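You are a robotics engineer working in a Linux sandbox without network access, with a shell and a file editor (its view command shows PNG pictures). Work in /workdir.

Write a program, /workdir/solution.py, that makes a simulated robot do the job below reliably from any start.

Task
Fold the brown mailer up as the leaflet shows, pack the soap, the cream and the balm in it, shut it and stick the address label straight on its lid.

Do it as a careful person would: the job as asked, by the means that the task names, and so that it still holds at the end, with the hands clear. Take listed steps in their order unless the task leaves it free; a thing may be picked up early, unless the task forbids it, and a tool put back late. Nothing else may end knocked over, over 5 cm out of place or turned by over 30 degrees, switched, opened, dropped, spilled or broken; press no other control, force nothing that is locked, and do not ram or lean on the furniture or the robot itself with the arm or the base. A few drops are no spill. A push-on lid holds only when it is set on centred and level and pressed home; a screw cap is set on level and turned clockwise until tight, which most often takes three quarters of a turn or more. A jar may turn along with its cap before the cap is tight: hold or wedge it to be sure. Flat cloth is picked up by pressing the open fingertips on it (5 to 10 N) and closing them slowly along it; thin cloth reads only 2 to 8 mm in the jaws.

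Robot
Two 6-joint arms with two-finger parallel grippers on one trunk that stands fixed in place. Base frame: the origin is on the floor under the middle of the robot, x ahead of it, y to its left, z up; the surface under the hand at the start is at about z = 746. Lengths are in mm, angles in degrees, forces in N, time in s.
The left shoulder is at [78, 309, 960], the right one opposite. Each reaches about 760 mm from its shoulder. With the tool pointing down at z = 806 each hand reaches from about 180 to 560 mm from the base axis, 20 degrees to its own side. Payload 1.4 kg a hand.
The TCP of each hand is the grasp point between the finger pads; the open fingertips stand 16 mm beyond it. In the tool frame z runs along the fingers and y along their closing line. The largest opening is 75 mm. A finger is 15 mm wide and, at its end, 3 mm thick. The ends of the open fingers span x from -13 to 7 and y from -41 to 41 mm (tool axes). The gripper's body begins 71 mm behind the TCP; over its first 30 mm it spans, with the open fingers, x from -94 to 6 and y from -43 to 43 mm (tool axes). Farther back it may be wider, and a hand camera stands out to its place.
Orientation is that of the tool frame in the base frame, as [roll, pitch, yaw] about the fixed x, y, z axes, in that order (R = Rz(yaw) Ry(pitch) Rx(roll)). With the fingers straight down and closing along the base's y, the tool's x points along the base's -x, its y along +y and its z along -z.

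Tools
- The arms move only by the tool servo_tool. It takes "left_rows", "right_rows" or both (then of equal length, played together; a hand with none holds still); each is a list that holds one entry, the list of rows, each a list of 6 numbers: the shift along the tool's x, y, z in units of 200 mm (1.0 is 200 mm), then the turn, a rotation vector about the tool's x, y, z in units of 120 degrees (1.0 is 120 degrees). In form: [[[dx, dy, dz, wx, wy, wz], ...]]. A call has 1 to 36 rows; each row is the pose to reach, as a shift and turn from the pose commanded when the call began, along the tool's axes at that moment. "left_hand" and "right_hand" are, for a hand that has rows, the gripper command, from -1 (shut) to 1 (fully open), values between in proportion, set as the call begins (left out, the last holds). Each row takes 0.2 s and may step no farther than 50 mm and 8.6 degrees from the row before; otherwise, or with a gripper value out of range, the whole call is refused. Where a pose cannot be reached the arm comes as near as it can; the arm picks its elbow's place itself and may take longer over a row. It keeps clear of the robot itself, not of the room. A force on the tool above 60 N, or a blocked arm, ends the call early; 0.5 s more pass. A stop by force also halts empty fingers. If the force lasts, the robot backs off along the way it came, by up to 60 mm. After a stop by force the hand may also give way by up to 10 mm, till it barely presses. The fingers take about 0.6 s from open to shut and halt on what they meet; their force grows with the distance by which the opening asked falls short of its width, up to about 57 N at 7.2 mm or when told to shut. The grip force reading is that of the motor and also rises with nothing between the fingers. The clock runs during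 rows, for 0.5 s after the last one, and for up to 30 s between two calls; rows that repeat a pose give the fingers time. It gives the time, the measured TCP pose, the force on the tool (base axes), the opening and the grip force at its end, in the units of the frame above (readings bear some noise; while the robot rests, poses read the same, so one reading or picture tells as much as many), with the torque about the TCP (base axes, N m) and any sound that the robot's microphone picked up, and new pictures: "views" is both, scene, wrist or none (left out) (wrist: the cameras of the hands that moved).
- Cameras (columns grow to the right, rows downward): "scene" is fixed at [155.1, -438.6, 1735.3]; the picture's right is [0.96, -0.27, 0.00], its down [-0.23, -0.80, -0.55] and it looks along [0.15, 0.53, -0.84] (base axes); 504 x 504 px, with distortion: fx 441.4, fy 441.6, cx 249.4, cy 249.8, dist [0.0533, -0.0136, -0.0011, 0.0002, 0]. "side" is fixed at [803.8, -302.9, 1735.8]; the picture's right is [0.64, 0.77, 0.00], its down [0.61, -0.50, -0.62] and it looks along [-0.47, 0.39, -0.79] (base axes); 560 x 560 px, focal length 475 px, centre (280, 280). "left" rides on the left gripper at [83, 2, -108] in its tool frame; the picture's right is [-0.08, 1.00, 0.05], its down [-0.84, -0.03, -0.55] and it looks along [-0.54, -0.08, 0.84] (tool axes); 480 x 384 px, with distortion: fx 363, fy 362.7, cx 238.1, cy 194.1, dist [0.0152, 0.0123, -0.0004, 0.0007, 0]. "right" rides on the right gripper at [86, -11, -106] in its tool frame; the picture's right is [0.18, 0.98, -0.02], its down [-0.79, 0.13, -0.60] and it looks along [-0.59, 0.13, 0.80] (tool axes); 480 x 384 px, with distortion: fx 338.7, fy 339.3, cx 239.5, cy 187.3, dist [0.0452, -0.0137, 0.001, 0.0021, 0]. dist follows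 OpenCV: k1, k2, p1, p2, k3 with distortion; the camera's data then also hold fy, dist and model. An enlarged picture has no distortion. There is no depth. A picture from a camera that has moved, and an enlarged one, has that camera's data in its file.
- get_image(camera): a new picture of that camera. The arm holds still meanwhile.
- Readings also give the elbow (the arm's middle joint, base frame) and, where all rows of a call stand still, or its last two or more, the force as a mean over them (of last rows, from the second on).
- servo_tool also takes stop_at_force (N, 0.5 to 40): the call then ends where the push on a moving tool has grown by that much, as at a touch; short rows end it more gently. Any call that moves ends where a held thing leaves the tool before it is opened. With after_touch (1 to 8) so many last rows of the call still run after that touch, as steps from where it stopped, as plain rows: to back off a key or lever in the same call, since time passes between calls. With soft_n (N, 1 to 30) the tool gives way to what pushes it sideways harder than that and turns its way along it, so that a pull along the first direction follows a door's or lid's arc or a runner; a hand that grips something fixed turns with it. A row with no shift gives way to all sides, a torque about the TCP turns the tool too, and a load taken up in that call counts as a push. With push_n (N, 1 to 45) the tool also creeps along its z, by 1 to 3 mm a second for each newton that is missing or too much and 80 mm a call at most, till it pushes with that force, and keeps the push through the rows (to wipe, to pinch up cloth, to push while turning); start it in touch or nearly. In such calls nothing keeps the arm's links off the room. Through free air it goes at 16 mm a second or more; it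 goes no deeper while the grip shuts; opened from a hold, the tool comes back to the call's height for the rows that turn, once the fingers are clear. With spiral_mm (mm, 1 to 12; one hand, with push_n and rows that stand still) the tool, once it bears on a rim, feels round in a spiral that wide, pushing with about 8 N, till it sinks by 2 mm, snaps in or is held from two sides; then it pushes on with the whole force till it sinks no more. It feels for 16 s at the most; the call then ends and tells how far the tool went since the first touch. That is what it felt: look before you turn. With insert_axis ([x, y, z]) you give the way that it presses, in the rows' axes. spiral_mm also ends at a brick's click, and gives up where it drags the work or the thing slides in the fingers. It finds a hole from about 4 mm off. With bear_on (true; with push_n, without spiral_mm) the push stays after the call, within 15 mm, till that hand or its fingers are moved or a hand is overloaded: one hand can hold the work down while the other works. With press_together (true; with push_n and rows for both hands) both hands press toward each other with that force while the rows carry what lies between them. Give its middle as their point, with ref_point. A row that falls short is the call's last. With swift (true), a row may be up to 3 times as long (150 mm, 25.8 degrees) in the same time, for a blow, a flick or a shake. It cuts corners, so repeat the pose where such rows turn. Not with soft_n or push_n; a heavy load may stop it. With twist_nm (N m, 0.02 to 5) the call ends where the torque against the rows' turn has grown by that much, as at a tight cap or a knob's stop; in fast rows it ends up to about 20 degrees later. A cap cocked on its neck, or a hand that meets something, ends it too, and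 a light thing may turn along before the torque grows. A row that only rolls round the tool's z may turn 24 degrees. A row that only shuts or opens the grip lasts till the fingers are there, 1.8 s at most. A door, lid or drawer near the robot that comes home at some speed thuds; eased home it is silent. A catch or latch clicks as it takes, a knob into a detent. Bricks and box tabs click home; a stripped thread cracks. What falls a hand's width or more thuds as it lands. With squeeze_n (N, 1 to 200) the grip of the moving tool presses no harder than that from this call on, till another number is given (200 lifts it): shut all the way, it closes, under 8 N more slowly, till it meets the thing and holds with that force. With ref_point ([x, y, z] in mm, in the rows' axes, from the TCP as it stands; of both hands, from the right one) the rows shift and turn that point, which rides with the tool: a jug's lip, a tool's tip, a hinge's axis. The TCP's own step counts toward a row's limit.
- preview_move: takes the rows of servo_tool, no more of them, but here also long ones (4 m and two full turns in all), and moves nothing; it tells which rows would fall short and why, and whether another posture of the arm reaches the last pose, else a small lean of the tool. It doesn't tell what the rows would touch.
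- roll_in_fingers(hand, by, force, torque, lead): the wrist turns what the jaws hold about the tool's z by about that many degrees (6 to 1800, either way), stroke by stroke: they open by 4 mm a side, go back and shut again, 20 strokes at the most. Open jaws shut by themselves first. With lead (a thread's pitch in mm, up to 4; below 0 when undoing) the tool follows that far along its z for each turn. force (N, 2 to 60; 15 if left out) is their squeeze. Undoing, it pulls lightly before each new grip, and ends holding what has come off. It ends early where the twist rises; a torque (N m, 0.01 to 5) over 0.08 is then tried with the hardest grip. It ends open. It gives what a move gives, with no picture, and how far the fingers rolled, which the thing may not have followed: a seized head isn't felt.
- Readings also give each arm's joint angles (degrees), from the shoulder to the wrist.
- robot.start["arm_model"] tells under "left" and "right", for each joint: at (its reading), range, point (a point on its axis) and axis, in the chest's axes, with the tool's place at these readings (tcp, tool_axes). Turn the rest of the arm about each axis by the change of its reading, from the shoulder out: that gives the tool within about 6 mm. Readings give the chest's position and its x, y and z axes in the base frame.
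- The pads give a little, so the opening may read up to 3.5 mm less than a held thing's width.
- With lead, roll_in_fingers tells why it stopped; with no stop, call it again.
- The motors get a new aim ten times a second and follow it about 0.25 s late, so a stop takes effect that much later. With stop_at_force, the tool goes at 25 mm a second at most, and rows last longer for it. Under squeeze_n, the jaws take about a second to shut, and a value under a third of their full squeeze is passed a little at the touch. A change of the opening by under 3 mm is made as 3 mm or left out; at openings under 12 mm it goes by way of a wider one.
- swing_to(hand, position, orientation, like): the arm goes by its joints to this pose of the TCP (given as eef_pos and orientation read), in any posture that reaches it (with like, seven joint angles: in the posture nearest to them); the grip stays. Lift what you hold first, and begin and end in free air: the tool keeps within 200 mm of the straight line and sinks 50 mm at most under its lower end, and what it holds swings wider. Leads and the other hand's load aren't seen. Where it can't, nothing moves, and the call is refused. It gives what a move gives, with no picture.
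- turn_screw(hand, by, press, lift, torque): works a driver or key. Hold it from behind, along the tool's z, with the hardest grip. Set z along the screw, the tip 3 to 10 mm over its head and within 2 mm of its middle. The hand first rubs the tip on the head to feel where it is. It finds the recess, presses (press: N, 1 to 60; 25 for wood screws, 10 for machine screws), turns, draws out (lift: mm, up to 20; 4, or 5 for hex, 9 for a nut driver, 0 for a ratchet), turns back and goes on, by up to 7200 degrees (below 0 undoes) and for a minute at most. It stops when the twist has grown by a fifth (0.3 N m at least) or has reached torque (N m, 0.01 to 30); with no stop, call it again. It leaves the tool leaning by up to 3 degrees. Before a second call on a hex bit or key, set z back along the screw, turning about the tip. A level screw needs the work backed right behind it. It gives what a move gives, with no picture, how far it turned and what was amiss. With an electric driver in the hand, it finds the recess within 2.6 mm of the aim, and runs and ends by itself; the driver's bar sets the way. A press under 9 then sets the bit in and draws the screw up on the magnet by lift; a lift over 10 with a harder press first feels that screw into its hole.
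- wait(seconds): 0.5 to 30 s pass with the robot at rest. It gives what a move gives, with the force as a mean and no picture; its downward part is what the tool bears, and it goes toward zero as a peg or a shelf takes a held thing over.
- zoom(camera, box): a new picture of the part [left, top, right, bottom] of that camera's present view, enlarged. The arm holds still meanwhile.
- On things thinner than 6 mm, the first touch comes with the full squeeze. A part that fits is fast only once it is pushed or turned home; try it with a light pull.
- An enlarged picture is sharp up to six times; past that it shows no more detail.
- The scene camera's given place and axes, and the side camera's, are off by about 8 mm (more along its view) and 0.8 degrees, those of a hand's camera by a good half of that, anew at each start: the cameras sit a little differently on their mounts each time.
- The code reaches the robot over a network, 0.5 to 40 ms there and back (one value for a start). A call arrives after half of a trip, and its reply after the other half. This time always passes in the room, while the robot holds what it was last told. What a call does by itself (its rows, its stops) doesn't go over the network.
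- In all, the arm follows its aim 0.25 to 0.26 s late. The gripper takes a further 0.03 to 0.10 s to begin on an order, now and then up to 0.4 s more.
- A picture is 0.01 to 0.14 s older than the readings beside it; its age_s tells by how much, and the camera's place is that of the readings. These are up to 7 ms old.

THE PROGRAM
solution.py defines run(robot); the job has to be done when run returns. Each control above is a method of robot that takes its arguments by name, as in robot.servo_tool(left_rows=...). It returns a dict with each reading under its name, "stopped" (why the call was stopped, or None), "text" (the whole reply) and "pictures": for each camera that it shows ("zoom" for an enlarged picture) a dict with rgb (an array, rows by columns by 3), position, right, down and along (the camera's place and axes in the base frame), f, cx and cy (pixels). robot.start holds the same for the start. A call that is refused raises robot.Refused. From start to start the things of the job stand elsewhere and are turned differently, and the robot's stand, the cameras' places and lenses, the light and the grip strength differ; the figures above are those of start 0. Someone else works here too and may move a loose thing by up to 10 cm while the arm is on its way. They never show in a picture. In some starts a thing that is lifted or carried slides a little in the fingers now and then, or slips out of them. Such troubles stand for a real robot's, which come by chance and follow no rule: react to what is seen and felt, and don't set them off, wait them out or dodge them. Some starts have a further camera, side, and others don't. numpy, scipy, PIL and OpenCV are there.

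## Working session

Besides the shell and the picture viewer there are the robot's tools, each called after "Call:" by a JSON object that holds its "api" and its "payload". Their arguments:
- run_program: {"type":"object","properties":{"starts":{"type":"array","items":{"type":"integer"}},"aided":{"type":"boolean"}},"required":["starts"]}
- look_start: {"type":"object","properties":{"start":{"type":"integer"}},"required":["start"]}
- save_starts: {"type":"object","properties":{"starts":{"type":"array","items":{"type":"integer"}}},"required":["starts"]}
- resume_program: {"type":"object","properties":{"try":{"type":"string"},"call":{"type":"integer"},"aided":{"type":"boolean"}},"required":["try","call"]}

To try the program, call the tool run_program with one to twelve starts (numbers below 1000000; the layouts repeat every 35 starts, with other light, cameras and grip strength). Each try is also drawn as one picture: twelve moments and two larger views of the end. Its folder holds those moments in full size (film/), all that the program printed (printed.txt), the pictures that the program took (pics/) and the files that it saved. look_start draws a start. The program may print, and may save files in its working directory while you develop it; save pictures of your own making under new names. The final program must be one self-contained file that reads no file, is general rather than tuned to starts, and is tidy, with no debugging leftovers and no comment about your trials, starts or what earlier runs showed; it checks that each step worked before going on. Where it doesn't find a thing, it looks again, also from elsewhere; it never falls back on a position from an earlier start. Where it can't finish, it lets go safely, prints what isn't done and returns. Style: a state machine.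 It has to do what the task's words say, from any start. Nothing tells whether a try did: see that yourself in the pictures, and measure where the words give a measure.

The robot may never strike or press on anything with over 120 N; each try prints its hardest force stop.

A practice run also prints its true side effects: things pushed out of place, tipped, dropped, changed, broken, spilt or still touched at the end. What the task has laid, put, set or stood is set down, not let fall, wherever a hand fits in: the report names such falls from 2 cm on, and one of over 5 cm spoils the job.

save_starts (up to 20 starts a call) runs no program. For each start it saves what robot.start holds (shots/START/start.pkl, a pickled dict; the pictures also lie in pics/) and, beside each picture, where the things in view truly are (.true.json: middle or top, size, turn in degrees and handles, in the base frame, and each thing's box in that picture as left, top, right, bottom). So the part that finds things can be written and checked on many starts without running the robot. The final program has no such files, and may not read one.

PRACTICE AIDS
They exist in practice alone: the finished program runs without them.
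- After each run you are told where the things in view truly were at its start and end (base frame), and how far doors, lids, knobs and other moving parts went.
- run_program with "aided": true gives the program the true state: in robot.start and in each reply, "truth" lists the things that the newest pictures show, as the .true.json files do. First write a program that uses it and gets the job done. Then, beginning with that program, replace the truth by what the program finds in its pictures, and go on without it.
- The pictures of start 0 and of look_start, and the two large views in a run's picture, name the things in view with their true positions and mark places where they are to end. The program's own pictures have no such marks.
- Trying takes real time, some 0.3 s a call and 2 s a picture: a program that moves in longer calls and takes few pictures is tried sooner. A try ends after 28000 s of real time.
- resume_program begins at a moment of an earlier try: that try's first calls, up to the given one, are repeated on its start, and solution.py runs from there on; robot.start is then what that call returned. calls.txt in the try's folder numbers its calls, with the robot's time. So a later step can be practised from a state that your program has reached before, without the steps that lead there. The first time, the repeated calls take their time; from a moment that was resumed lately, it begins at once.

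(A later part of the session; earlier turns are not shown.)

Call:
{"api": "run_program", "payload": {"starts": [105,106,108,113,117,120,133,137], "aided": true}}

```text
start 105: the program ran to its end; ended at 184 s after 124 calls; force stops 0; side effects: none; picture: runs/067_start105/film.png
truly, at the start (base frame, mm): brown mailer middle [387.0, 97.0, 747.0], turned -80.0 degrees; soap middle [457.0, 540.0, 761.0], turned -94.0 degrees; brown mailer inside top [391.0, 98.0, 748.0], turned -80.0 degrees; cream middle [343.0, 519.0, 761.0], turned -121.0 degrees; balm middle [268.0, 531.0, 761.0], turned -90.0 degrees; address label middle [344.0, -276.0, 821.0], turned -88.0 degrees; label feeder middle [370.0, -275.0, 783.0], turned -88.0 degrees; teal t-shirt middle [353.0, -516.0, 782.0], its own corners (two of the hem, then the upper outer ends) [[357.0, -595.0, 747.0], [341.0, -522.0, 747.0], [442.0, -460.0, 747.0], [274.0, -575.0, 747.0]], the middle of its top edge [360.0, -431.0, 750.0], 19% lying open; brown mailer left inner wall middle [351.0, 293.0, 747.0], turned to 0.0 degrees (shut 90.0, open 0.0); brown mailer left wall top middle [357.0, 260.0, 747.0], turned to 0.0 degrees (shut 90.0, open 0.0); brown mailer left front ear middle [280.0, 200.0, 747.0], turned to -0.0 degrees (shut 90.0, open 0.0); brown mailer left outer wall middle [364.0, 225.0, 747.0], turned to -0.0 degrees (shut 90.0, open 0.0); order board middle [351.0, 542.0, 749.0], turned -92.0 degrees; brown mailer left back ear middle [451.0, 231.0, 747.0], turned to 0.0 degrees (shut 90.0, open 0.0); left drawer of the table middle [328.0, 381.0, 651.0], slid to 40.7 (shut 0.0, open 310.0); washcloth middle [559.0, -463.0, 767.0], its own corners [[551.0, -512.0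, 748.0], [616.0, -420.0, 748.0], [523.0, -445.0, 785.0], [470.0, -539.0, 748.0]], 28% lying open
truly, at the end (base frame, mm): brown mailer middle [414.0, 79.0, 747.0], turned -57.0 degrees; soap middle [457.0, 540.0, 761.0], turned -94.0 degrees; brown mailer inside top [418.0, 81.0, 749.0], turned -57.0 degrees; cream middle [343.0, 519.0, 761.0], turned -121.0 degrees; balm middle [268.0, 531.0, 761.0], turned -90.0 degrees; address label middle [344.0, -276.0, 821.0], turned -88.0 degrees; teal t-shirt middle [353.0, -516.0, 782.0], its own corners (two of the hem, then the upper outer ends) [[357.0, -595.0, 747.0], [341.0, -522.0, 747.0], [442.0, -460.0, 747.0], [274.0, -575.0, 747.0]], the middle of its top edge [360.0, -431.0, 750.0], 19% lying open; order board middle [351.0, 542.0, 749.0], turned -92.0 degrees; label feeder middle [370.0, -275.0, 783.0], turned -88.0 degrees; brown mailer left inner wall middle [305.0, 245.0, 752.0], turned to 6.7 degrees (shut 90.0, open 0.0); brown mailer left wall top middle [323.0, 217.0, 748.0], turned to 0.6 degrees (shut 90.0, open 0.0); left drawer of the table middle [328.0, 381.0, 651.0], slid to 40.7 (shut 0.0, open 310.0); brown mailer left outer wall middle [343.0, 188.0, 747.0], turned to 0.4 degrees (shut 90.0, open 0.0); brown mailer left back ear middle [421.0, 227.0, 747.0], turned to 0.3 degrees (shut 90.0, open 0.0); brown mailer left front ear middle [279.0, 133.0, 761.0], turned to -0.1 degrees (shut 90.0, open 0.0); brown mailer left lid wing middle [499.0, 267.0, 747.0], turned to -0.0 degrees (shut 90.0, open 0.0)
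truly, parts that move: brown mailer left inner wall turns from 90 (shut) to 0 (open) degrees: 0 at the start, 0 to 18.2 on the way, 6.7 at the end; brown mailer left wall top turns from 90 (shut) to 0 (open) degrees: 0 at the start, 0 to 12.9 on the way, 0.6 at the end; brown mailer left front ear turns from 90 (shut) to 0 (open) degrees: -0 at the start, -4.2 to -0 on the way, -0.1 at the end; brown mailer left outer wall turns from 90 (shut) to 0 (open) degrees: -0 at the start, -0 to 13.7 on the way, 0.4 at the end; brown mailer left back ear turns from 90 (shut) to 0 (open) degrees: 0 at the start, 0 to 0.4 on the way, 0.3 at the end; left drawer of the table slides from 0 (shut) to 310 (open) mm: 40.7 at the start, 40.7 to 40.7 on the way, 40.7 at the end; brown mailer right inner wall turns from 90 (shut) to 0 (open) degrees: 0 at the start, 0 to 0.1 on the way, 0.1 at the end; brown mailer right front ear turns from 90 (shut) to 0 (open) degrees: -0 at the start, -0 to 1.4 on the way, 1.3 at the end
tip: the left hand has no room for its move
tip: the left hand has no room for its move

start 106: the program ran to its end; ended at 288 s after 202 calls; force stops 0; side effects: none; picture: runs/067_start106/film.png
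truly, at the start (base frame, mm): brown mailer middle [385.0, 10.0, 761.0], turned -110.0 degrees; soap middle [546.0, 473.0, 775.0], turned 94.0 degrees; brown mailer inside top [389.0, 9.0, 763.0], turned -110.0 degrees; cream middle [470.0, 420.0, 776.0], turned 135.0 degrees; balm middle [429.0, 330.0, 774.0], turned -53.0 degrees; address label middle [335.0, -360.0, 835.0], turned -123.0 degrees; label feeder middle [356.0, -374.0, 797.0], turned -123.0 degrees; brown mailer left front ear middle [344.0, 152.0, 761.0], turned to -0.0 degrees (shut 90.0, open 0.0); teal t-shirt middle [269.0, -564.0, 797.0], its own corners (two of the hem, then the upper outer ends) [[259.0, -643.0, 761.0], [257.0, -569.0, 761.0], [367.0, -526.0, 761.0], [181.0, -607.0, 761.0]], the middle of its top edge [292.0, -482.0, 765.0], 19% lying open; brown mailer left inner wall middle [453.0, 198.0, 761.0], turned to 0.0 degrees (shut 90.0, open 0.0); brown mailer left wall top middle [441.0, 165.0, 761.0], turned to 0.0 degrees (shut 90.0, open 0.0); brown mailer left outer wall middle [429.0, 133.0, 761.0], turned to -0.0 degrees (shut 90.0, open 0.0); brown mailer front wall middle [303.0, 40.0, 761.0], turned to 0.0 degrees (shut 90.0, open 0.0); washcloth middle [481.0, -551.0, 781.0], its own corners [[464.0, -597.0, 763.0], [546.0, -518.0, 763.0], [449.0, -526.0, 799.0], [380.0, -609.0, 763.0]], 28% lying open; brown mailer right inner wall middle [318.0, -177.0, 761.0], turned to 0.0 degrees (shut 90.0, open 0.0); order board middle [483.0, 401.0, 763.0], turned -32.0 degrees
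truly, at the end (base frame, mm): brown mailer middle [320.0, -64.0, 761.0], turned -94.0 degrees; soap middle [546.0, 473.0, 775.0], turned 94.0 degrees; brown mailer inside top [324.0, -64.0, 763.0], turned -94.0 degrees; cream middle [470.0, 420.0, 776.0], turned 135.0 degrees; balm middle [429.0, 330.0, 774.0], turned -53.0 degrees; address label middle [335.0, -360.0, 835.0], turned -123.0 degrees; brown mailer left outer wall middle [329.0, 66.0, 761.0], turned to 0.0 degrees (shut 90.0, open 0.0); brown mailer left front ear middle [241.0, 57.0, 775.0], turned to 32.3 degrees (shut 90.0, open 0.0); brown mailer left wall top middle [331.0, 100.0, 761.0], turned to 0.3 degrees (shut 90.0, open 0.0); brown mailer front wall middle [233.0, -58.0, 761.0], turned to 0.0 degrees (shut 90.0, open 0.0); brown mailer left back ear middle [415.0, 50.0, 761.0], turned to 0.0 degrees (shut 90.0, open 0.0); brown mailer left inner wall middle [333.0, 135.0, 762.0], turned to 0.1 degrees (shut 90.0, open 0.0); brown mailer back wall middle [408.0, -70.0, 761.0], turned to -0.0 degrees (shut 90.0, open 0.0); brown mailer left lid wing middle [502.0, 35.0, 761.0], turned to 0.0 degrees (shut 90.0, open 0.0); brown mailer lid middle [494.0, -75.0, 761.0], turned to -0.0 degrees (shut 90.0, open 0.0); brown mailer right front ear middle [226.0, -178.0, 761.0], turned to 0.0 degrees (shut 90.0, open 0.0)
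truly, parts that move: brown mailer left front ear turns from 90 (shut) to 0 (open) degrees: -0 at the start, -0 to 40 on the way, 32.3 at the end; brown mailer left inner wall turns from 90 (shut) to 0 (open) degrees: 0 at the start, 0 to 0.1 on the way, 0.1 at the end; brown mailer left wall top turns from 90 (shut) to 0 (open) degrees: 0 at the start, 0 to 0.3 on the way, 0.3 at the end; brown mailer left outer wall turns from 90 (shut) to 0 (open) degrees: -0 at the start, -0 to 0.1 on the way, 0 at the end; brown mailer front wall turns from 90 (shut) to 0 (open) degrees: 0 at the start, 0 to 7.4 on the way, 0 at the end; brown mailer right inner wall turns from 90 (shut) to 0 (open) degrees: 0 at the start, 0 to 0 on the way, 0 at the end; brown mailer right wall top turns from 90 (shut) to 0 (open) degrees: 0 at the start, 0 to 0 on the way, -0 at the end; brown mailer right outer wall turns from 90 (shut) to 0 (open) degrees: -0 at the start, -0 to -0 on the way, 0 at the end
align: the blank does not slide to its place
align: the blank does not slide to its place

start 108: the program ran to its end; ended at 199 s after 129 calls; force stops 0; side effects: none; picture: runs/067_start108/film.png
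truly, at the start (base frame, mm): brown mailer middle [370.0, 119.0, 749.0], turned -74.0 degrees; soap middle [392.0, 554.0, 762.0], turned -123.0 degrees; brown mailer inside top [374.0, 120.0, 750.0], turned -74.0 degrees; cream middle [493.0, 547.0, 762.0], turned 41.0 degrees; balm middle [569.0, 532.0, 762.0], turned -106.0 degrees; address label middle [410.0, -227.0, 823.0], turned -120.0 degrees; brown mailer right front ear middle [319.0, -21.0, 749.0], turned to -0.0 degrees (shut 90.0, open 0.0); brown mailer front wall middle [285.0, 95.0, 749.0], turned to 0.0 degrees (shut 90.0, open 0.0); brown mailer right outer wall middle [405.0, -6.0, 749.0], turned to -0.0 degrees (shut 90.0, open 0.0); brown mailer right wall top middle [415.0, -40.0, 749.0], turned to 0.0 degrees (shut 90.0, open 0.0); brown mailer right inner wall middle [424.0, -73.0, 749.0], turned to 0.0 degrees (shut 90.0, open 0.0); brown mailer right back ear middle [486.0, 27.0, 749.0], turned to 0.0 degrees (shut 90.0, open 0.0); brown mailer left front ear middle [254.0, 210.0, 749.0], turned to -0.0 degrees (shut 90.0, open 0.0); brown mailer back wall middle [455.0, 143.0, 749.0], turned to -0.0 degrees (shut 90.0, open 0.0); label feeder middle [432.0, -240.0, 785.0], turned -120.0 degrees; brown mailer left outer wall middle [334.0, 244.0, 749.0], turned to -0.0 degrees (shut 90.0, open 0.0)
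truly, at the end (base frame, mm): brown mailer middle [420.0, 77.0, 749.0], turned -64.0 degrees; soap middle [392.0, 554.0, 762.0], turned -123.0 degrees; brown mailer inside top [423.0, 79.0, 751.0], turned -64.0 degrees; cream middle [493.0, 547.0, 762.0], turned 41.0 degrees; balm middle [569.0, 532.0, 762.0], turned -106.0 degrees; address label middle [410.0, -227.0, 823.0], turned -120.0 degrees; teal t-shirt middle [400.0, -487.0, 784.0], its own corners (two of the hem, then the upper outer ends) [[401.0, -566.0, 749.0], [388.0, -493.0, 749.0], [491.0, -435.0, 749.0], [319.0, -543.0, 749.0]], the middle of its top edge [410.0, -403.0, 752.0], 19% lying open; brown mailer left inner wall middle [331.0, 255.0, 758.0], turned to 8.1 degrees (shut 90.0, open 0.0); label feeder middle [432.0, -240.0, 785.0], turned -120.0 degrees; brown mailer left wall top middle [346.0, 225.0, 752.0], turned to 0.7 degrees (shut 90.0, open 0.0); brown mailer left outer wall middle [362.0, 194.0, 750.0], turned to 2.2 degrees (shut 90.0, open 0.0); order board middle [497.0, 534.0, 750.0], turned 73.0 degrees; brown mailer left front ear middle [292.0, 148.0, 763.0], turned to -0.0 degrees (shut 90.0, open 0.0); brown mailer left back ear middle [444.0, 223.0, 749.0], turned to 0.4 degrees (shut 90.0, open 0.0); brown mailer left lid wing middle [527.0, 254.0, 749.0], turned to -0.0 degrees (shut 90.0, open 0.0); washcloth middle [608.0, -442.0, 769.0], its own corners [[598.0, -490.0, 750.0], [667.0, -401.0, 750.0], [572.0, -423.0, 787.0], [516.0, -515.0, 750.0]], 28% lying open
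truly, parts that move: brown mailer right front ear turns from 90 (shut) to 0 (open) degrees: -0 at the start, -0 to 1.1 on the way, 1.1 at the end; brown mailer front wall turns from 90 (shut) to 0 (open) degrees: 0 at the start, 0 to 60.6 on the way, 25.9 at the end; brown mailer right outer wall turns from 90 (shut) to 0 (open) degrees: -0 at the start, -0 to 2.8 on the way, 0.6 at the end; brown mailer right wall top turns from 90 (shut) to 0 (open) degrees: 0 at the start, 0 to 1.1 on the way, 1.1 at the end; brown mailer right inner wall turns from 90 (shut) to 0 (open) degrees: 0 at the start, 0 to 0 on the way, -0 at the end; brown mailer right back ear turns from 90 (shut) to 0 (open) degrees: 0 at the start, 0 to 0 on the way, 0 at the end; brown mailer left front ear turns from 90 (shut) to 0 (open) degrees: -0 at the start, -4.8 to -0 on the way, -0 at the end; brown mailer back wall turns from 90 (shut) to 0 (open) degrees: -0 at the start, -0.3 to 0.3 on the way, -0.3 at the end
tip: the left hand has no room for its move
tip: the left hand has no room for its move

start 113: the program ran to its end; ended at 237 s after 152 calls; force stops 0; side effects: order front is still touched; picture: runs/067_start113/film.png
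truly, at the start (base frame, mm): brown mailer middle [409.0, -53.0, 744.0], turned -147.0 degrees; soap middle [398.0, 415.0, 758.0], turned -61.0 degrees; brown mailer inside top [411.0, -56.0, 745.0], turned -147.0 degrees; cream middle [438.0, 340.0, 756.0], turned 11.0 degrees; balm middle [492.0, 249.0, 757.0], turned 167.0 degrees; address label middle [341.0, -453.0, 817.0], turned -77.0 degrees; brown mailer right outer wall middle [300.0, -123.0, 744.0], turned to -0.0 degrees (shut 90.0, open 0.0); brown mailer right wall top middle [270.0, -142.0, 744.0], turned to 0.0 degrees (shut 90.0, open 0.0); brown mailer right front ear middle [261.0, -45.0, 744.0], turned to -0.0 degrees (shut 90.0, open 0.0); brown mailer right back ear middle [355.0, -191.0, 744.0], turned to 0.0 degrees (shut 90.0, open 0.0); brown mailer right inner wall middle [242.0, -160.0, 744.0], turned to 0.0 degrees (shut 90.0, open 0.0); brown mailer front wall middle [362.0, 21.0, 744.0], turned to 0.0 degrees (shut 90.0, open 0.0); brown mailer back wall middle [457.0, -127.0, 744.0], turned to -0.0 degrees (shut 90.0, open 0.0); order board middle [455.0, 339.0, 745.0], turned 25.0 degrees; brown mailer right lid wing middle [411.0, -260.0, 744.0], turned to 0.0 degrees (shut 90.0, open 0.0); brown mailer left front ear middle [463.0, 85.0, 744.0], turned to -0.0 degrees (shut 90.0, open 0.0)
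truly, at the end (base frame, mm): brown mailer middle [406.0, -99.0, 749.0], turned -83.0 degrees; soap middle [398.0, 415.0, 758.0], turned -61.0 degrees; brown mailer inside top [410.0, -99.0, 751.0], turned -83.0 degrees; cream middle [438.0, 340.0, 756.0], turned 11.0 degrees; balm middle [492.0, 249.0, 757.0], turned 167.0 degrees; address label middle [341.0, -453.0, 817.0], turned -77.0 degrees; brown mailer front wall middle [320.0, -109.0, 751.0], turned to 19.1 degrees (shut 90.0, open 0.0); brown mailer right front ear middle [335.0, -228.0, 751.0], turned to 1.2 degrees (shut 90.0, open 0.0); brown mailer left front ear middle [307.0, 10.0, 751.0], turned to -0.0 degrees (shut 90.0, open 0.0); brown mailer left inner wall middle [382.0, 98.0, 756.0], turned to 11.9 degrees (shut 90.0, open 0.0); brown mailer left wall top middle [387.0, 65.0, 750.0], turned to 0.6 degrees (shut 90.0, open 0.0); brown mailer right outer wall middle [421.0, -228.0, 750.0], turned to 1.3 degrees (shut 90.0, open 0.0); brown mailer left outer wall middle [391.0, 30.0, 750.0], turned to -0.0 degrees (shut 90.0, open 0.0); brown mailer left back ear middle [477.0, 30.0, 758.0], turned to 0.1 degrees (shut 90.0, open 0.0); brown mailer right wall top middle [425.0, -263.0, 751.0], turned to 0.0 degrees (shut 90.0, open 0.0); brown mailer back wall middle [493.0, -89.0, 758.0], turned to -1.0 degrees (shut 90.0, open 0.0)
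truly, parts that move: brown mailer right outer wall turns from 90 (shut) to 0 (open) degrees: -0 at the start, -0 to 1.6 on the way, 1.3 at the end; brown mailer right wall top turns from 90 (shut) to 0 (open) degrees: 0 at the start, 0 to 0 on the way, 0 at the end; brown mailer right front ear turns from 90 (shut) to 0 (open) degrees: -0 at the start, -0 to 1.2 on the way, 1.2 at the end; brown mailer right back ear turns from 90 (shut) to 0 (open) degrees: 0 at the start, 0 to 0.3 on the way, 0.3 at the end; brown mailer right inner wall turns from 90 (shut) to 0 (open) degrees: 0 at the start, 0 to 0 on the way, 0 at the end; brown mailer front wall turns from 90 (shut) to 0 (open) degrees: 0 at the start, 0 to 61 on the way, 19.1 at the end; brown mailer back wall turns from 90 (shut) to 0 (open) degrees: -0 at the start, -1 to 0.1 on the way, -1 at the end; brown mailer right lid wing turns from 90 (shut) to 0 (open) degrees: 0 at the start, 0 to 0 on the way, 0 at the end
tip: the side flap did not come off the table
tip: the right hand has no room to hold the mailer

start 117: the program ran to its end; ended at 223 s after 143 calls; force stops 0; side effects: order is still touched; order left inner is still touched; picture: runs/067_start117/film.png
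truly, at the start (base frame, mm): brown mailer middle [456.0, -34.0, 748.0], turned -69.0 degrees; soap middle [529.0, 409.0, 762.0], turned 45.0 degrees; brown mailer inside top [459.0, -32.0, 749.0], turned -69.0 degrees; cream middle [531.0, 306.0, 761.0], turned 13.0 degrees; balm middle [562.0, 228.0, 762.0], turned 23.0 degrees; address label middle [506.0, -427.0, 822.0], turned -80.0 degrees; brown mailer front wall middle [374.0, -65.0, 748.0], turned to 0.0 degrees (shut 90.0, open 0.0); brown mailer right front ear middle [417.0, -176.0, 748.0], turned to -0.0 degrees (shut 90.0, open 0.0); brown mailer left front ear middle [332.0, 48.0, 748.0], turned to -0.0 degrees (shut 90.0, open 0.0); brown mailer right outer wall middle [501.0, -155.0, 748.0], turned to -0.0 degrees (shut 90.0, open 0.0); brown mailer right wall top middle [514.0, -188.0, 748.0], turned to 0.0 degrees (shut 90.0, open 0.0); brown mailer left outer wall middle [410.0, 88.0, 748.0], turned to -0.0 degrees (shut 90.0, open 0.0); brown mailer right inner wall middle [526.0, -220.0, 748.0], turned to 0.0 degrees (shut 90.0, open 0.0); brown mailer back wall middle [538.0, -3.0, 748.0], turned to -0.0 degrees (shut 90.0, open 0.0); brown mailer left wall top middle [397.0, 121.0, 748.0], turned to 0.0 degrees (shut 90.0, open 0.0); brown mailer right back ear middle [579.0, -115.0, 748.0], turned to 0.0 degrees (shut 90.0, open 0.0)
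truly, at the end (base frame, mm): brown mailer middle [454.0, -91.0, 748.0], turned -86.0 degrees; soap middle [529.0, 409.0, 762.0], turned 45.0 degrees; brown mailer inside top [458.0, -90.0, 749.0], turned -86.0 degrees; cream middle [531.0, 306.0, 761.0], turned 13.0 degrees; balm middle [564.0, 229.0, 762.0], turned 23.0 degrees; address label middle [506.0, -427.0, 822.0], turned -80.0 degrees; brown mailer left inner wall middle [440.0, 101.0, 776.0], turned to 23.5 degrees (shut 90.0, open 0.0); brown mailer left wall top middle [442.0, 73.0, 755.0], turned to 9.3 degrees (shut 90.0, open 0.0); brown mailer right outer wall middle [463.0, -220.0, 748.0], turned to 0.3 degrees (shut 90.0, open 0.0); brown mailer left outer wall middle [445.0, 39.0, 751.0], turned to 6.0 degrees (shut 90.0, open 0.0); brown mailer front wall middle [369.0, -97.0, 760.0], turned to 22.9 degrees (shut 90.0, open 0.0); brown mailer right front ear middle [378.0, -216.0, 760.0], turned to 1.3 degrees (shut 90.0, open 0.0); brown mailer back wall middle [542.0, -84.0, 748.0], turned to 0.0 degrees (shut 90.0, open 0.0); brown mailer right wall top middle [466.0, -255.0, 748.0], turned to 0.3 degrees (shut 90.0, open 0.0); brown mailer right back ear middle [549.0, -204.0, 748.0], turned to 0.0 degrees (shut 90.0, open 0.0); brown mailer left back ear middle [532.0, 35.0, 748.0], turned to 0.1 degrees (shut 90.0, open 0.0)
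truly, parts that move: brown mailer front wall turns from 90 (shut) to 0 (open) degrees: 0 at the start, -1 to 55.2 on the way, 22.9 at the end; brown mailer right front ear turns from 90 (shut) to 0 (open) degrees: -0 at the start, -0 to 1.4 on the way, 1.3 at the end; brown mailer left front ear turns from 90 (shut) to 0 (open) degrees: -0 at the start, -2.7 to 0.1 on the way, 0.1 at the end; brown mailer right outer wall turns from 90 (shut) to 0 (open) degrees: -0 at the start, -0 to 1.6 on the way, 0.3 at the end; brown mailer right wall top turns from 90 (shut) to 0 (open) degrees: 0 at the start, 0 to 0.3 on the way, 0.3 at the end; brown mailer left outer wall turns from 90 (shut) to 0 (open) degrees: -0 at the start, -0 to 12.6 on the way, 6 at the end; brown mailer right inner wall turns from 90 (shut) to 0 (open) degrees: 0 at the start, 0 to 0.2 on the way, 0.2 at the end; brown mailer back wall turns from 90 (shut) to 0 (open) degrees: -0 at the start, -1.1 to 0.4 on the way, 0 at the end
tip: the side flap did not come off the table
tip: the right hand has no room to hold the mailer

start 120: the program ran to its end; ended at 243 s after 154 calls; force stops 0; side effects: order left inner is still touched; order left dust is still touched; picture: runs/067_start120/film.png
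truly, at the start (base frame, mm): brown mailer middle [475.0, 45.0, 758.0], turned -72.0 degrees; soap middle [484.0, 372.0, 772.0], turned 83.0 degrees; brown mailer inside top [479.0, 46.0, 759.0], turned -72.0 degrees; cream middle [557.0, 443.0, 771.0], turned -29.0 degrees; balm middle [610.0, 507.0, 771.0], turned -12.0 degrees; address label middle [454.0, -439.0, 832.0], turned -91.0 degrees; label feeder middle [480.0, -440.0, 794.0], turned -91.0 degrees; teal t-shirt middle [383.0, -631.0, 793.0], its own corners (two of the hem, then the upper outer ends) [[377.0, -710.0, 758.0], [371.0, -637.0, 758.0], [480.0, -589.0, 757.0], [297.0, -679.0, 757.0]], the middle of its top edge [402.0, -549.0, 761.0], 19% lying open; right drawer of the table middle [480.0, -341.0, 661.0], slid to 0.0 (shut 0.0, open 310.0); brown mailer right front ear middle [429.0, -96.0, 758.0], turned to -0.0 degrees (shut 90.0, open 0.0); brown mailer left inner wall middle [415.0, 235.0, 758.0], turned to 0.0 degrees (shut 90.0, open 0.0); washcloth middle [595.0, -608.0, 778.0], its own corners [[580.0, -655.0, 759.0], [658.0, -572.0, 759.0], [561.0, -585.0, 796.0], [497.0, -671.0, 759.0]], 28% lying open; brown mailer right inner wall middle [536.0, -145.0, 758.0], turned to 0.0 degrees (shut 90.0, open 0.0); order board middle [565.0, 428.0, 759.0], turned 136.0 degrees; brown mailer right wall top middle [526.0, -112.0, 758.0], turned to 0.0 degrees (shut 90.0, open 0.0); brown mailer left wall top middle [425.0, 202.0, 758.0], turned to 0.0 degrees (shut 90.0, open 0.0)
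truly, at the end (base frame, mm): brown mailer middle [623.0, 1.0, 768.0], turned -21.0 degrees; soap middle [484.0, 372.0, 772.0], turned 82.0 degrees; brown mailer inside top [624.0, 5.0, 770.0], turned -21.0 degrees; cream middle [558.0, 442.0, 771.0], turned -29.0 degrees; balm middle [610.0, 507.0, 771.0], turned -12.0 degrees; address label middle [454.0, -439.0, 832.0], turned -91.0 degrees; brown mailer left inner wall middle [438.0, 71.0, 778.0], turned to 15.9 degrees (shut 90.0, open 0.0); brown mailer left wall top middle [469.0, 61.0, 768.0], turned to 2.0 degrees (shut 90.0, open 0.0); brown mailer left front ear middle [480.0, -35.0, 764.0], turned to -0.0 degrees (shut 90.0, open 0.0); brown mailer left back ear middle [542.0, 124.0, 783.0], turned to 0.1 degrees (shut 90.0, open 0.0); brown mailer left outer wall middle [501.0, 48.0, 768.0], turned to 0.1 degrees (shut 90.0, open 0.0); brown mailer front wall middle [591.0, -79.0, 764.0], turned to 22.0 degrees (shut 90.0, open 0.0); brown mailer left lid wing middle [583.0, 202.0, 794.0], turned to -0.9 degrees (shut 90.0, open 0.0); brown mailer back wall middle [654.0, 82.0, 783.0], turned to -1.9 degrees (shut 90.0, open 0.0); brown mailer lid middle [685.0, 162.0, 795.0], turned to -0.7 degrees (shut 90.0, open 0.0); brown mailer right front ear middle [704.0, -121.0, 765.0], turned to 2.6 degrees (shut 90.0, open 0.0)
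truly, parts that move: right drawer of the table slides from 0 (shut) to 310 (open) mm: 0 at the start, 0 to 0 on the way, 0 at the end; brown mailer right front ear turns from 90 (shut) to 0 (open) degrees: -0 at the start, -0 to 2.8 on the way, 2.6 at the end; brown mailer left inner wall turns from 90 (shut) to 0 (open) degrees: 0 at the start, 0 to 33 on the way, 15.9 at the end; brown mailer right inner wall turns from 90 (shut) to 0 (open) degrees: 0 at the start, 0 to 3.8 on the way, 3.8 at the end; brown mailer right wall top turns from 90 (shut) to 0 (open) degrees: 0 at the start, 0 to 0.3 on the way, 0.3 at the end; brown mailer left wall top turns from 90 (shut) to 0 (open) degrees: 0 at the start, -3.8 to 14.8 on the way, 2 at the end; brown mailer left front ear turns from 90 (shut) to 0 (open) degrees: -0 at the start, -0 to -0 on the way, -0 at the end; brown mailer left outer wall turns from 90 (shut) to 0 (open) degrees: -0 at the start, -0.8 to 14 on the way, 0.1 at the end
tip: the right hand has no room to hold the mailer
tip: the right hand has no room to hold the mailer

start 133: the program ran to its end; ended at 303 s after 192 calls; force stops 0; side effects: order front is still touched; picture: runs/067_start133/film.png
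truly, at the start (base frame, mm): brown mailer middle [464.0, 63.0, 748.0], turned -107.0 degrees; soap middle [465.0, 480.0, 761.0], turned -60.0 degrees; brown mailer inside top [468.0, 62.0, 749.0], turned -107.0 degrees; cream middle [482.0, 564.0, 761.0], turned 116.0 degrees; balm middle [537.0, 580.0, 760.0], turned 93.0 degrees; address label middle [467.0, -269.0, 821.0], turned -47.0 degrees; teal t-shirt middle [431.0, -494.0, 783.0], its own corners (two of the hem, then the upper outer ends) [[434.0, -573.0, 748.0], [419.0, -500.0, 747.0], [522.0, -440.0, 747.0], [351.0, -551.0, 747.0]], the middle of its top edge [440.0, -409.0, 751.0], 19% lying open; label feeder middle [486.0, -252.0, 784.0], turned -47.0 degrees; brown mailer right inner wall middle [405.0, -127.0, 748.0], turned to 0.0 degrees (shut 90.0, open 0.0); brown mailer right wall top middle [415.0, -95.0, 748.0], turned to 0.0 degrees (shut 90.0, open 0.0); right drawer of the table middle [461.0, -195.0, 651.0], slid to 32.1 (shut 0.0, open 310.0); washcloth middle [638.0, -445.0, 768.0], its own corners [[629.0, -493.0, 749.0], [696.0, -402.0, 749.0], [602.0, -426.0, 785.0], [548.0, -519.0, 749.0]], 28% lying open; order board middle [500.0, 546.0, 749.0], turned 143.0 degrees; brown mailer right outer wall middle [425.0, -61.0, 748.0], turned to -0.0 degrees (shut 90.0, open 0.0); brown mailer right front ear middle [346.0, -26.0, 748.0], turned to -0.0 degrees (shut 90.0, open 0.0); brown mailer right back ear middle [511.0, -77.0, 748.0], turned to 0.0 degrees (shut 90.0, open 0.0)
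truly, at the end (base frame, mm): brown mailer middle [416.0, 97.0, 748.0], turned -60.0 degrees; soap middle [465.0, 480.0, 761.0], turned -60.0 degrees; brown mailer inside top [420.0, 99.0, 749.0], turned -60.0 degrees; cream middle [482.0, 564.0, 761.0], turned 116.0 degrees; balm middle [537.0, 580.0, 760.0], turned 93.0 degrees; address label middle [467.0, -269.0, 821.0], turned -47.0 degrees; brown mailer front wall middle [343.0, 55.0, 761.0], turned to 24.8 degrees (shut 90.0, open 0.0); brown mailer right front ear middle [403.0, -49.0, 761.0], turned to 1.2 degrees (shut 90.0, open 0.0); brown mailer left front ear middle [284.0, 160.0, 760.0], turned to -0.0 degrees (shut 90.0, open 0.0); brown mailer right outer wall middle [481.0, -16.0, 748.0], turned to -0.0 degrees (shut 90.0, open 0.0); brown mailer left outer wall middle [352.0, 210.0, 748.0], turned to 0.4 degrees (shut 90.0, open 0.0); brown mailer back wall middle [493.0, 140.0, 748.0], turned to -0.0 degrees (shut 90.0, open 0.0); brown mailer right wall top middle [498.0, -47.0, 748.0], turned to 0.0 degrees (shut 90.0, open 0.0); brown mailer left wall top middle [335.0, 240.0, 748.0], turned to 0.6 degrees (shut 90.0, open 0.0); brown mailer right back ear middle [551.0, 35.0, 748.0], turned to -0.0 degrees (shut 90.0, open 0.0); brown mailer right inner wall middle [515.0, -77.0, 748.0], turned to 0.0 degrees (shut 90.0, open 0.0)
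truly, parts that move: brown mailer right inner wall turns from 90 (shut) to 0 (open) degrees: 0 at the start, 0 to 0 on the way, 0 at the end; brown mailer right wall top turns from 90 (shut) to 0 (open) degrees: 0 at the start, 0 to 0 on the way, 0 at the end; right drawer of the table slides from 0 (shut) to 310 (open) mm: 32.1 at the start, 32.1 to 32.1 on the way, 32.1 at the end; brown mailer right outer wall turns from 90 (shut) to 0 (open) degrees: -0 at the start, -0 to 5 on the way, -0 at the end; brown mailer right front ear turns from 90 (shut) to 0 (open) degrees: -0 at the start, -1.9 to 1.3 on the way, 1.2 at the end; brown mailer right back ear turns from 90 (shut) to 0 (open) degrees: 0 at the start, 0 to 0 on the way, -0 at the end; brown mailer left front ear turns from 90 (shut) to 0 (open) degrees: -0 at the start, -3.3 to 0.1 on the way, -0 at the end; left drawer of the table slides from 0 (shut) to 310 (open) mm: 0 at the start, 0 to 0 on the way, 0 at the end
align: the blank does not slide to its place
tip: the left hand has no room for its move

start 137: the program ran to its end; ended at 234 s after 145 calls; force stops 0; side effects: none; picture: runs/067_start137/film.png
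truly, at the start (base frame, mm): brown mailer middle [474.0, 44.0, 752.0], turned -143.0 degrees; soap middle [432.0, 425.0, 766.0], turned -143.0 degrees; brown mailer inside top [477.0, 40.0, 754.0], turned -143.0 degrees; cream middle [512.0, 415.0, 765.0], turned -110.0 degrees; balm middle [580.0, 455.0, 766.0], turned -83.0 degrees; address label middle [479.0, -431.0, 826.0], turned -126.0 degrees; brown mailer right inner wall middle [316.0, -77.0, 752.0], turned to -0.0 degrees (shut 90.0, open 0.0); brown mailer right wall top middle [343.0, -56.0, 752.0], turned to -0.0 degrees (shut 90.0, open 0.0); brown mailer right front ear middle [326.0, 40.0, 752.0], turned to -0.0 degrees (shut 90.0, open 0.0); brown mailer right outer wall middle [371.0, -35.0, 752.0], turned to -0.0 degrees (shut 90.0, open 0.0); brown mailer right back ear middle [431.0, -98.0, 752.0], turned to 0.0 degrees (shut 90.0, open 0.0); brown mailer front wall middle [421.0, 113.0, 752.0], turned to 0.0 degrees (shut 90.0, open 0.0); brown mailer right lid wing middle [492.0, -162.0, 752.0], turned to 0.0 degrees (shut 90.0, open 0.0); brown mailer back wall middle [528.0, -27.0, 752.0], turned to -0.0 degrees (shut 90.0, open 0.0); brown mailer lid middle [580.0, -95.0, 752.0], turned to -0.0 degrees (shut 90.0, open 0.0); brown mailer left front ear middle [517.0, 185.0, 752.0], turned to -0.0 degrees (shut 90.0, open 0.0)
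truly, at the end (base frame, mm): brown mailer middle [318.0, -91.0, 100.0], turned -94.0 degrees; soap middle [432.0, 425.0, 766.0], turned -143.0 degrees; brown mailer inside top [320.0, -92.0, 104.0], turned -94.0 degrees; cream middle [512.0, 415.0, 765.0], turned -110.0 degrees; balm middle [580.0, 455.0, 766.0], turned -83.0 degrees; address label middle [479.0, -431.0, 826.0], turned -126.0 degrees; right drawer of the table middle [525.0, -333.0, 656.0], slid to 0.0 (shut 0.0, open 310.0); purple jar middle [422.0, -400.0, 533.0], turned -154.0 degrees; label feeder middle [500.0, -446.0, 788.0], turned -126.0 degrees; order board middle [522.0, 429.0, 754.0], turned 103.0 degrees; blue jar middle [420.0, -479.0, 533.0], turned -129.0 degrees; gift box middle [545.0, -256.0, 525.0], turned -91.0 degrees; gift board middle [542.0, -373.0, 503.0], turned -91.0 degrees; yellow jar middle [418.0, -558.0, 533.0], turned -104.0 degrees; left drawer of the table middle [491.0, 268.0, 656.0], slid to 49.7 (shut 0.0, open 310.0); brown mailer tuck flap middle [396.0, -144.0, 331.0], turned to -0.3 degrees (shut 90.0, open 0.0)
truly, parts that move: brown mailer right inner wall turns from 90 (shut) to 0 (open) degrees: -0 at the start, -1.4 to 1.2 on the way, -1.4 at the end; brown mailer right wall top turns from 90 (shut) to 0 (open) degrees: -0 at the start, -3.7 to 1.9 on the way, -3.6 at the end; brown mailer right front ear turns from 90 (shut) to 0 (open) degrees: -0 at the start, -0 to 3.1 on the way, 1.1 at the end; brown mailer right outer wall turns from 90 (shut) to 0 (open) degrees: -0 at the start, -29.6 to 43.9 on the way, -22.2 at the end; brown mailer right back ear turns from 90 (shut) to 0 (open) degrees: 0 at the start, 0 to 57.4 on the way, 24.2 at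 the end; brown mailer front wall turns from 90 (shut) to 0 (open) degrees: 0 at the start, -0.2 to 61.7 on the way, 33.4 at the end; brown mailer right lid wing turns from 90 (shut) to 0 (open) degrees: 0 at the start, 0 to 8.3 on the way, 8.3 at the end; brown mailer back wall turns from 90 (shut) to 0 (open) degrees: -0 at the start, -0 to 56.3 on the way, 21.7 at the end
back: the left hand has no room for its move
back: the left hand has no room for its move
```

```bash
cd /workdir; tools/nr 067 105 "CHECKPOINT align" "FAILURE" 170 | grep -v "slide [lr]"; echo; tools/nr 067 106 "CHECKPOINT align" "FAILURE" 150 | head -28| grep -v "slide [lr]"; echo; tools/nr 067 137 "CHECKPOINT align" "FAILURE" 170 | grep -v "slide "
```

```text
[69] == CHECKPOINT align box[387, 97, 747] yaw10 tilt0
[69] folding place [16.7 395. 75.]
[74] look [0. 0. -0.] 
[78] slide [1. -0.8 0.] l at [72.5 130.8 -0.3] err [-11.9 9.2 -1.] F [-3.9 4.5 3.9] w 0.00 box[391, 85, 747] yaw8 tilt0
[78] slide [-0.3 -0.3 0.] r at [-72.7 -159.3 1.4] err [5.6 3.3 0.7] F [1.8 0.8 -0.2] w 0.00 
[79] slide [2. -1.7 0.] l at [84.8 111.8 0.1] err [-12.3 10.6 -0.6] F [1.2 3.3 3.6] w 0.00 box[395, 71, 747] yaw3 tilt0
[79] slide [-0.7 -0.6 0.] r at [-81.7 -166.5 0.9] err [5.3 3.1 0.2] F [-1.2 -1.6 2.5] w 0.00 
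[80] slide [2.9 -2.6 0.] l at [86.7 109.7 -0.2] err [-10.4 8.5 -0.8] F [2.1 5.7 6.7] w 0.00 box[396, 70, 747] yaw3 tilt0
[80] slide [-1. -0.9 0.] r at [-82.4 -166.9 1.1] err [4.5 2.7 0.4] F [-2.8 -2.9 1.4] w 0.00 
[87] look [-1.1 4.8 3.] box[397, 69, 747] yaw2 tilt0
[87] == CHECKPOINT tip 
[87] choose left (10, 65) [0. 0. 0. 0.]
[87] hold right -90/22/162 0.00
[92] rubbed l at [-2.5 225.6 11.4] err [-0.5 -3.4 -0.5] F [-0.4 2.8 -1.4] w 50.50 Louter=3 Ltop=2
[95] wedged l at [-2.4 219.9 2.] err [-0.4 -2.6 0.8] F [1.1 1.5 -0.4] w 50.50 
[96] under l at [20.2 186.1 31.5] err [-3.7 4.6 -5.6] F [-5.6 -1.5 1.3] w 50.50 Linner=5 Louter=9 Ltop=5 box[397, 68, 747] yaw2 tilt0
[97] gripped l at [21.6 187.8 28.2] err [-2.3 -8.8 0.1] F [-0.4 -3.4 -1.] w 2.20 Linner=18 Louter=7 Ltop=13
[97] hold right -98/44/-108 0.00
[102] swung l at [-50.9 190.1 87.9] err [-4.3 -6.5 2.4] F [2.6 -2.4 -0.3] w 2.20 Lfront ear=-4 Louter=10 Ltop=10 Router=2 box[365, 70, 799] yaw3 tilt64 front=63
[109] released l at [3.2 234.2 89.2] err [-1. -0.1 0.3] F [0.1 -0.9 -1.7] w 30.10 Lfront ear=-0 Linner=7 Louter=0 Ltop=1 Router=0 box[410, 68, 750] yaw24 tilt3 front=26
[115] look [-11.3 -0.7 1.6] 
[115] == CHECKPOINT tip 
[115] choose left (45, 60) [4.1 0. 0.8 0.]
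[115] q[-13 69 77 85 50 -34] margin 3 plate 108 table -2 mate 230 bottom 38 boxes [34, 660, 170, 494, 470, 120, 141, 56, 21]
[115] FAILURE the left hand has no room for its move ['state_tip', 'tip_up', 'choose']

[71] == CHECKPOINT align box[385, 10, 761] yaw-20 tilt0
[71] folding place [289.7 370. -150.]
[76] look [-0. 0. -0.] 
[80] slide [-0.2 -0.1 0.] l at [-74. 123.9 2.] err [3. 0.2 2.] F [-0.1 2.9 0.8] w 0.00 box[377, -10, 761] yaw-17 tilt0
[80] slide [-0.2 0. 0.] r at [69. -169.1 2.] err [2.2 1.4 1.4] F [2.6 -0.3 2.8] w 0.00 
[81] slide [-0.9 -0.6 0.] l at [-86.9 90.8 2.2] err [6.5 3.2 2.2] F [3.9 3.2 4.9] w 0.00 box[361, -35, 761] yaw-14 tilt0
[81] slide [-0.2 -0.1 0.] r at [69.6 -194.9 2.] err [0. 1.6 1.4] F [2.2 1.1 2.2] w 0.00 
[82] slide [-1.4 -1.2 0.] l at [-100.4 57.6 1.7] err [2.4 4.8 1.7] F [-2.3 9.2 3.5] w 0.00 box[347, -59, 761] yaw-10 tilt0
[82] slide [-0.1 -0.6 0.] r at [75.3 -216.4 1.6] err [-2.4 4.1 1.] F [-1.6 0.3 6.3] w 0.00 
[83] slide [-1.5 -3. 0.] l at [-107.1 47.6 2.1] err [-15.5 23.3 2.1] F [5.1 7.4 5.9] w 0.00 box[341, -63, 761] yaw-9 tilt0
[83] slide [1.2 -3. 0.] r at [83.8 -226. 1.] err [-18.8 13.4 0.4] F [-2.1 4.6 4.3] w 0.00 
[84] slide [-1.4 -3. 0.] l at [-115.4 41.9 1.5] err [-32.5 39.1 1.5] F [-3.5 15.9 2.4] w 0.00 box[334, -64, 761] yaw-7 tilt0
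[84] slide [2.1 -3. 0.] r at [109.6 -248.8 0.6] err [-11.5 4.6 -0.] F [-5.1 2.8 4.] w 0.00 
[85] slide [-1.2 -3. 0.] l at [-121.5 37.8 1.6] err [-47.3 56.9 1.6] F [-2.7 17.3 2.1] w 0.00 box[330, -64, 761] yaw-6 tilt0
[85] slide [2.6 -3. 0.] r at [133.3 -266.5 0.7] err [-6.3 0.6 0.1] F [-5. 2.2 1.8] w 0.00 
[86] slide [-1.1 -3. 0.] l at [-124.9 35.7 1.3] err [-56.6 69.3 1.3] F [0.4 13.7 7.5] w 0.00 box[327, -64, 761] yaw-5 tilt0 front=2
[86] slide [2.9 -3. 0.] r at [147. -272.2 1.1] err [-4.8 4.1 0.4] F [-0.7 2.2 3.2] w 0.00 
[87] slide [-1. -3. 0.] l at [-124.9 35.7 1.3] err [-56.6 69.3 1.3] F [-2.4 14. 3.5] w 0.00 
[87] slide [3. -3. 0.] r at [147.2 -272.1 1.1] err [-4.5 4.1 0.5] F [2. 2.4 4.2] w 0.00 
[94] look [-46.7 85.1 -4.] Lfront ear=10 box[326, -64, 761] yaw-5 tilt0 front=0
[98] slide [-0.1 -2.2 0.] l at [-61.7 147.7 2.2] err [-6.9 17.1 1.7] F [-1.9 8.2 5.8] w 0.00 box[327, -64, 761] yaw-5 tilt0
[98] slide [0.8 -1.6 0.] r at [69.6 -156.4 1.3] err [-9.5 11.9 0.6] F [-1.5 2.8 3.5] w 0.00 
[99] slide [-0.3 -3. 0.] l at [-60.5 146.3 2.1] err [-18.7 42.3 1.5] F [-3.9 15.3 5.8] w 0.00 
[99] slide [2. -3. 0.] r at [85.2 -180.3 0.6] err [-13.2 11.6 -0.1] F [-2.2 2.1 3.7] w 0.00 

[63] == CHECKPOINT align box[474, 44, 752] yaw-53 tilt0
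[63] folding place [18.7 450. -60.]
[68] look [0. -0. 0.] 
[86] look [0. -1. -0.] 
[86] == CHECKPOINT tip 
[86] choose left (10, 65) [0. 0. 0. 0.]
[86] hold right -90/22/162 0.00
[91] rubbed l at [-2.3 225.3 11.4] err [-0.3 -3.7 0.6] F [0.8 2.8 0.] w 50.20 Louter=3 Ltop=2
[94] wedged l at [-2.1 224.9 1.2] err [-0.1 2.4 0.9] F [0.6 2.3 -0.1] w 50.20 Louter=0
[95] under l at [19.4 194.2 29.3] err [-4.4 12.7 -7.7] F [-3.9 2.4 1.] w 50.20 Linner=4 Louter=6 Ltop=4 box[444, -65, 752] yaw-2 tilt0
[96] gripped l at [23.3 192.5 28.] err [-0.5 -4.1 -0.1] F [-0.1 -0.5 -0.5] w 2.30 Linner=21 Louter=3 Ltop=14 box[444, -64, 752] yaw-2 tilt0
[96] hold right -115/44/-126 0.00
[101] swung l at [-51.2 196.5 82.1] err [-4.6 -0.1 -3.4] F [1.1 -0.1 3.] w 2.00 Lfront ear=-4 Linner=18 Louter=10 Ltop=11 Router=2 box[413, -60, 804] yaw0 tilt62 front=62
[108] released l at [4.5 234.7 85.] err [0.2 0.3 -3.9] F [-1.1 -2.7 -0.9] w 30.00 Lfront ear=0 Linner=12 Louter=6 Ltop=6 Router=4 box[408, -29, 774] yaw2 tilt8 front=26
[113] look [3.7 21.3 9.8] Linner=-52 Louter=76 Ltop=-12 Router=10 Rtop=2 back=14 box[438, -41, 801] yaw15 tilt24 front=21
[113] == CHECKPOINT prop 
[113] plan left ['87/66/162', '87/66/162', '81/77/162', '70/77/144', '70/77/144', '62/66/144', '62/66/144'] [0. 0. 0.2 0.6 0.5 0.4 0.3]
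[113] hold right -90/22/180 0.00
[116] hold right -147/44/162 0.29
[121] raised l at [65.8 67.8 94.9] err [15.3 -10.2 -0.2] F [11. -3.9 -1.1] w 2.30 Linner=-63 Louter=96 Ltop=-4 Router=18 back=22 box[378, -37, 752] yaw-42 tilt0 front=34
[125] let go l at [128.1 86.3 64.8] err [0.3 8.3 2.6] F [0.6 0.6 0.6] w 2.30 Linner=-27 Louter=42 Ltop=1 Rback ear=28 box[383, -52, 754] yaw-42 tilt2
[130] look [-59.7 -13.3 -58.] Rlid wing=8 box[383, -53, 754] yaw-43 tilt2
[130] == CHECKPOINT back 
[130] hold right -30/20/150 0.18
[132] no room at 0 1.66 1.66
[132] FAILURE the left hand has no room for its move ['state_back', 'set_back', 'plan']
```

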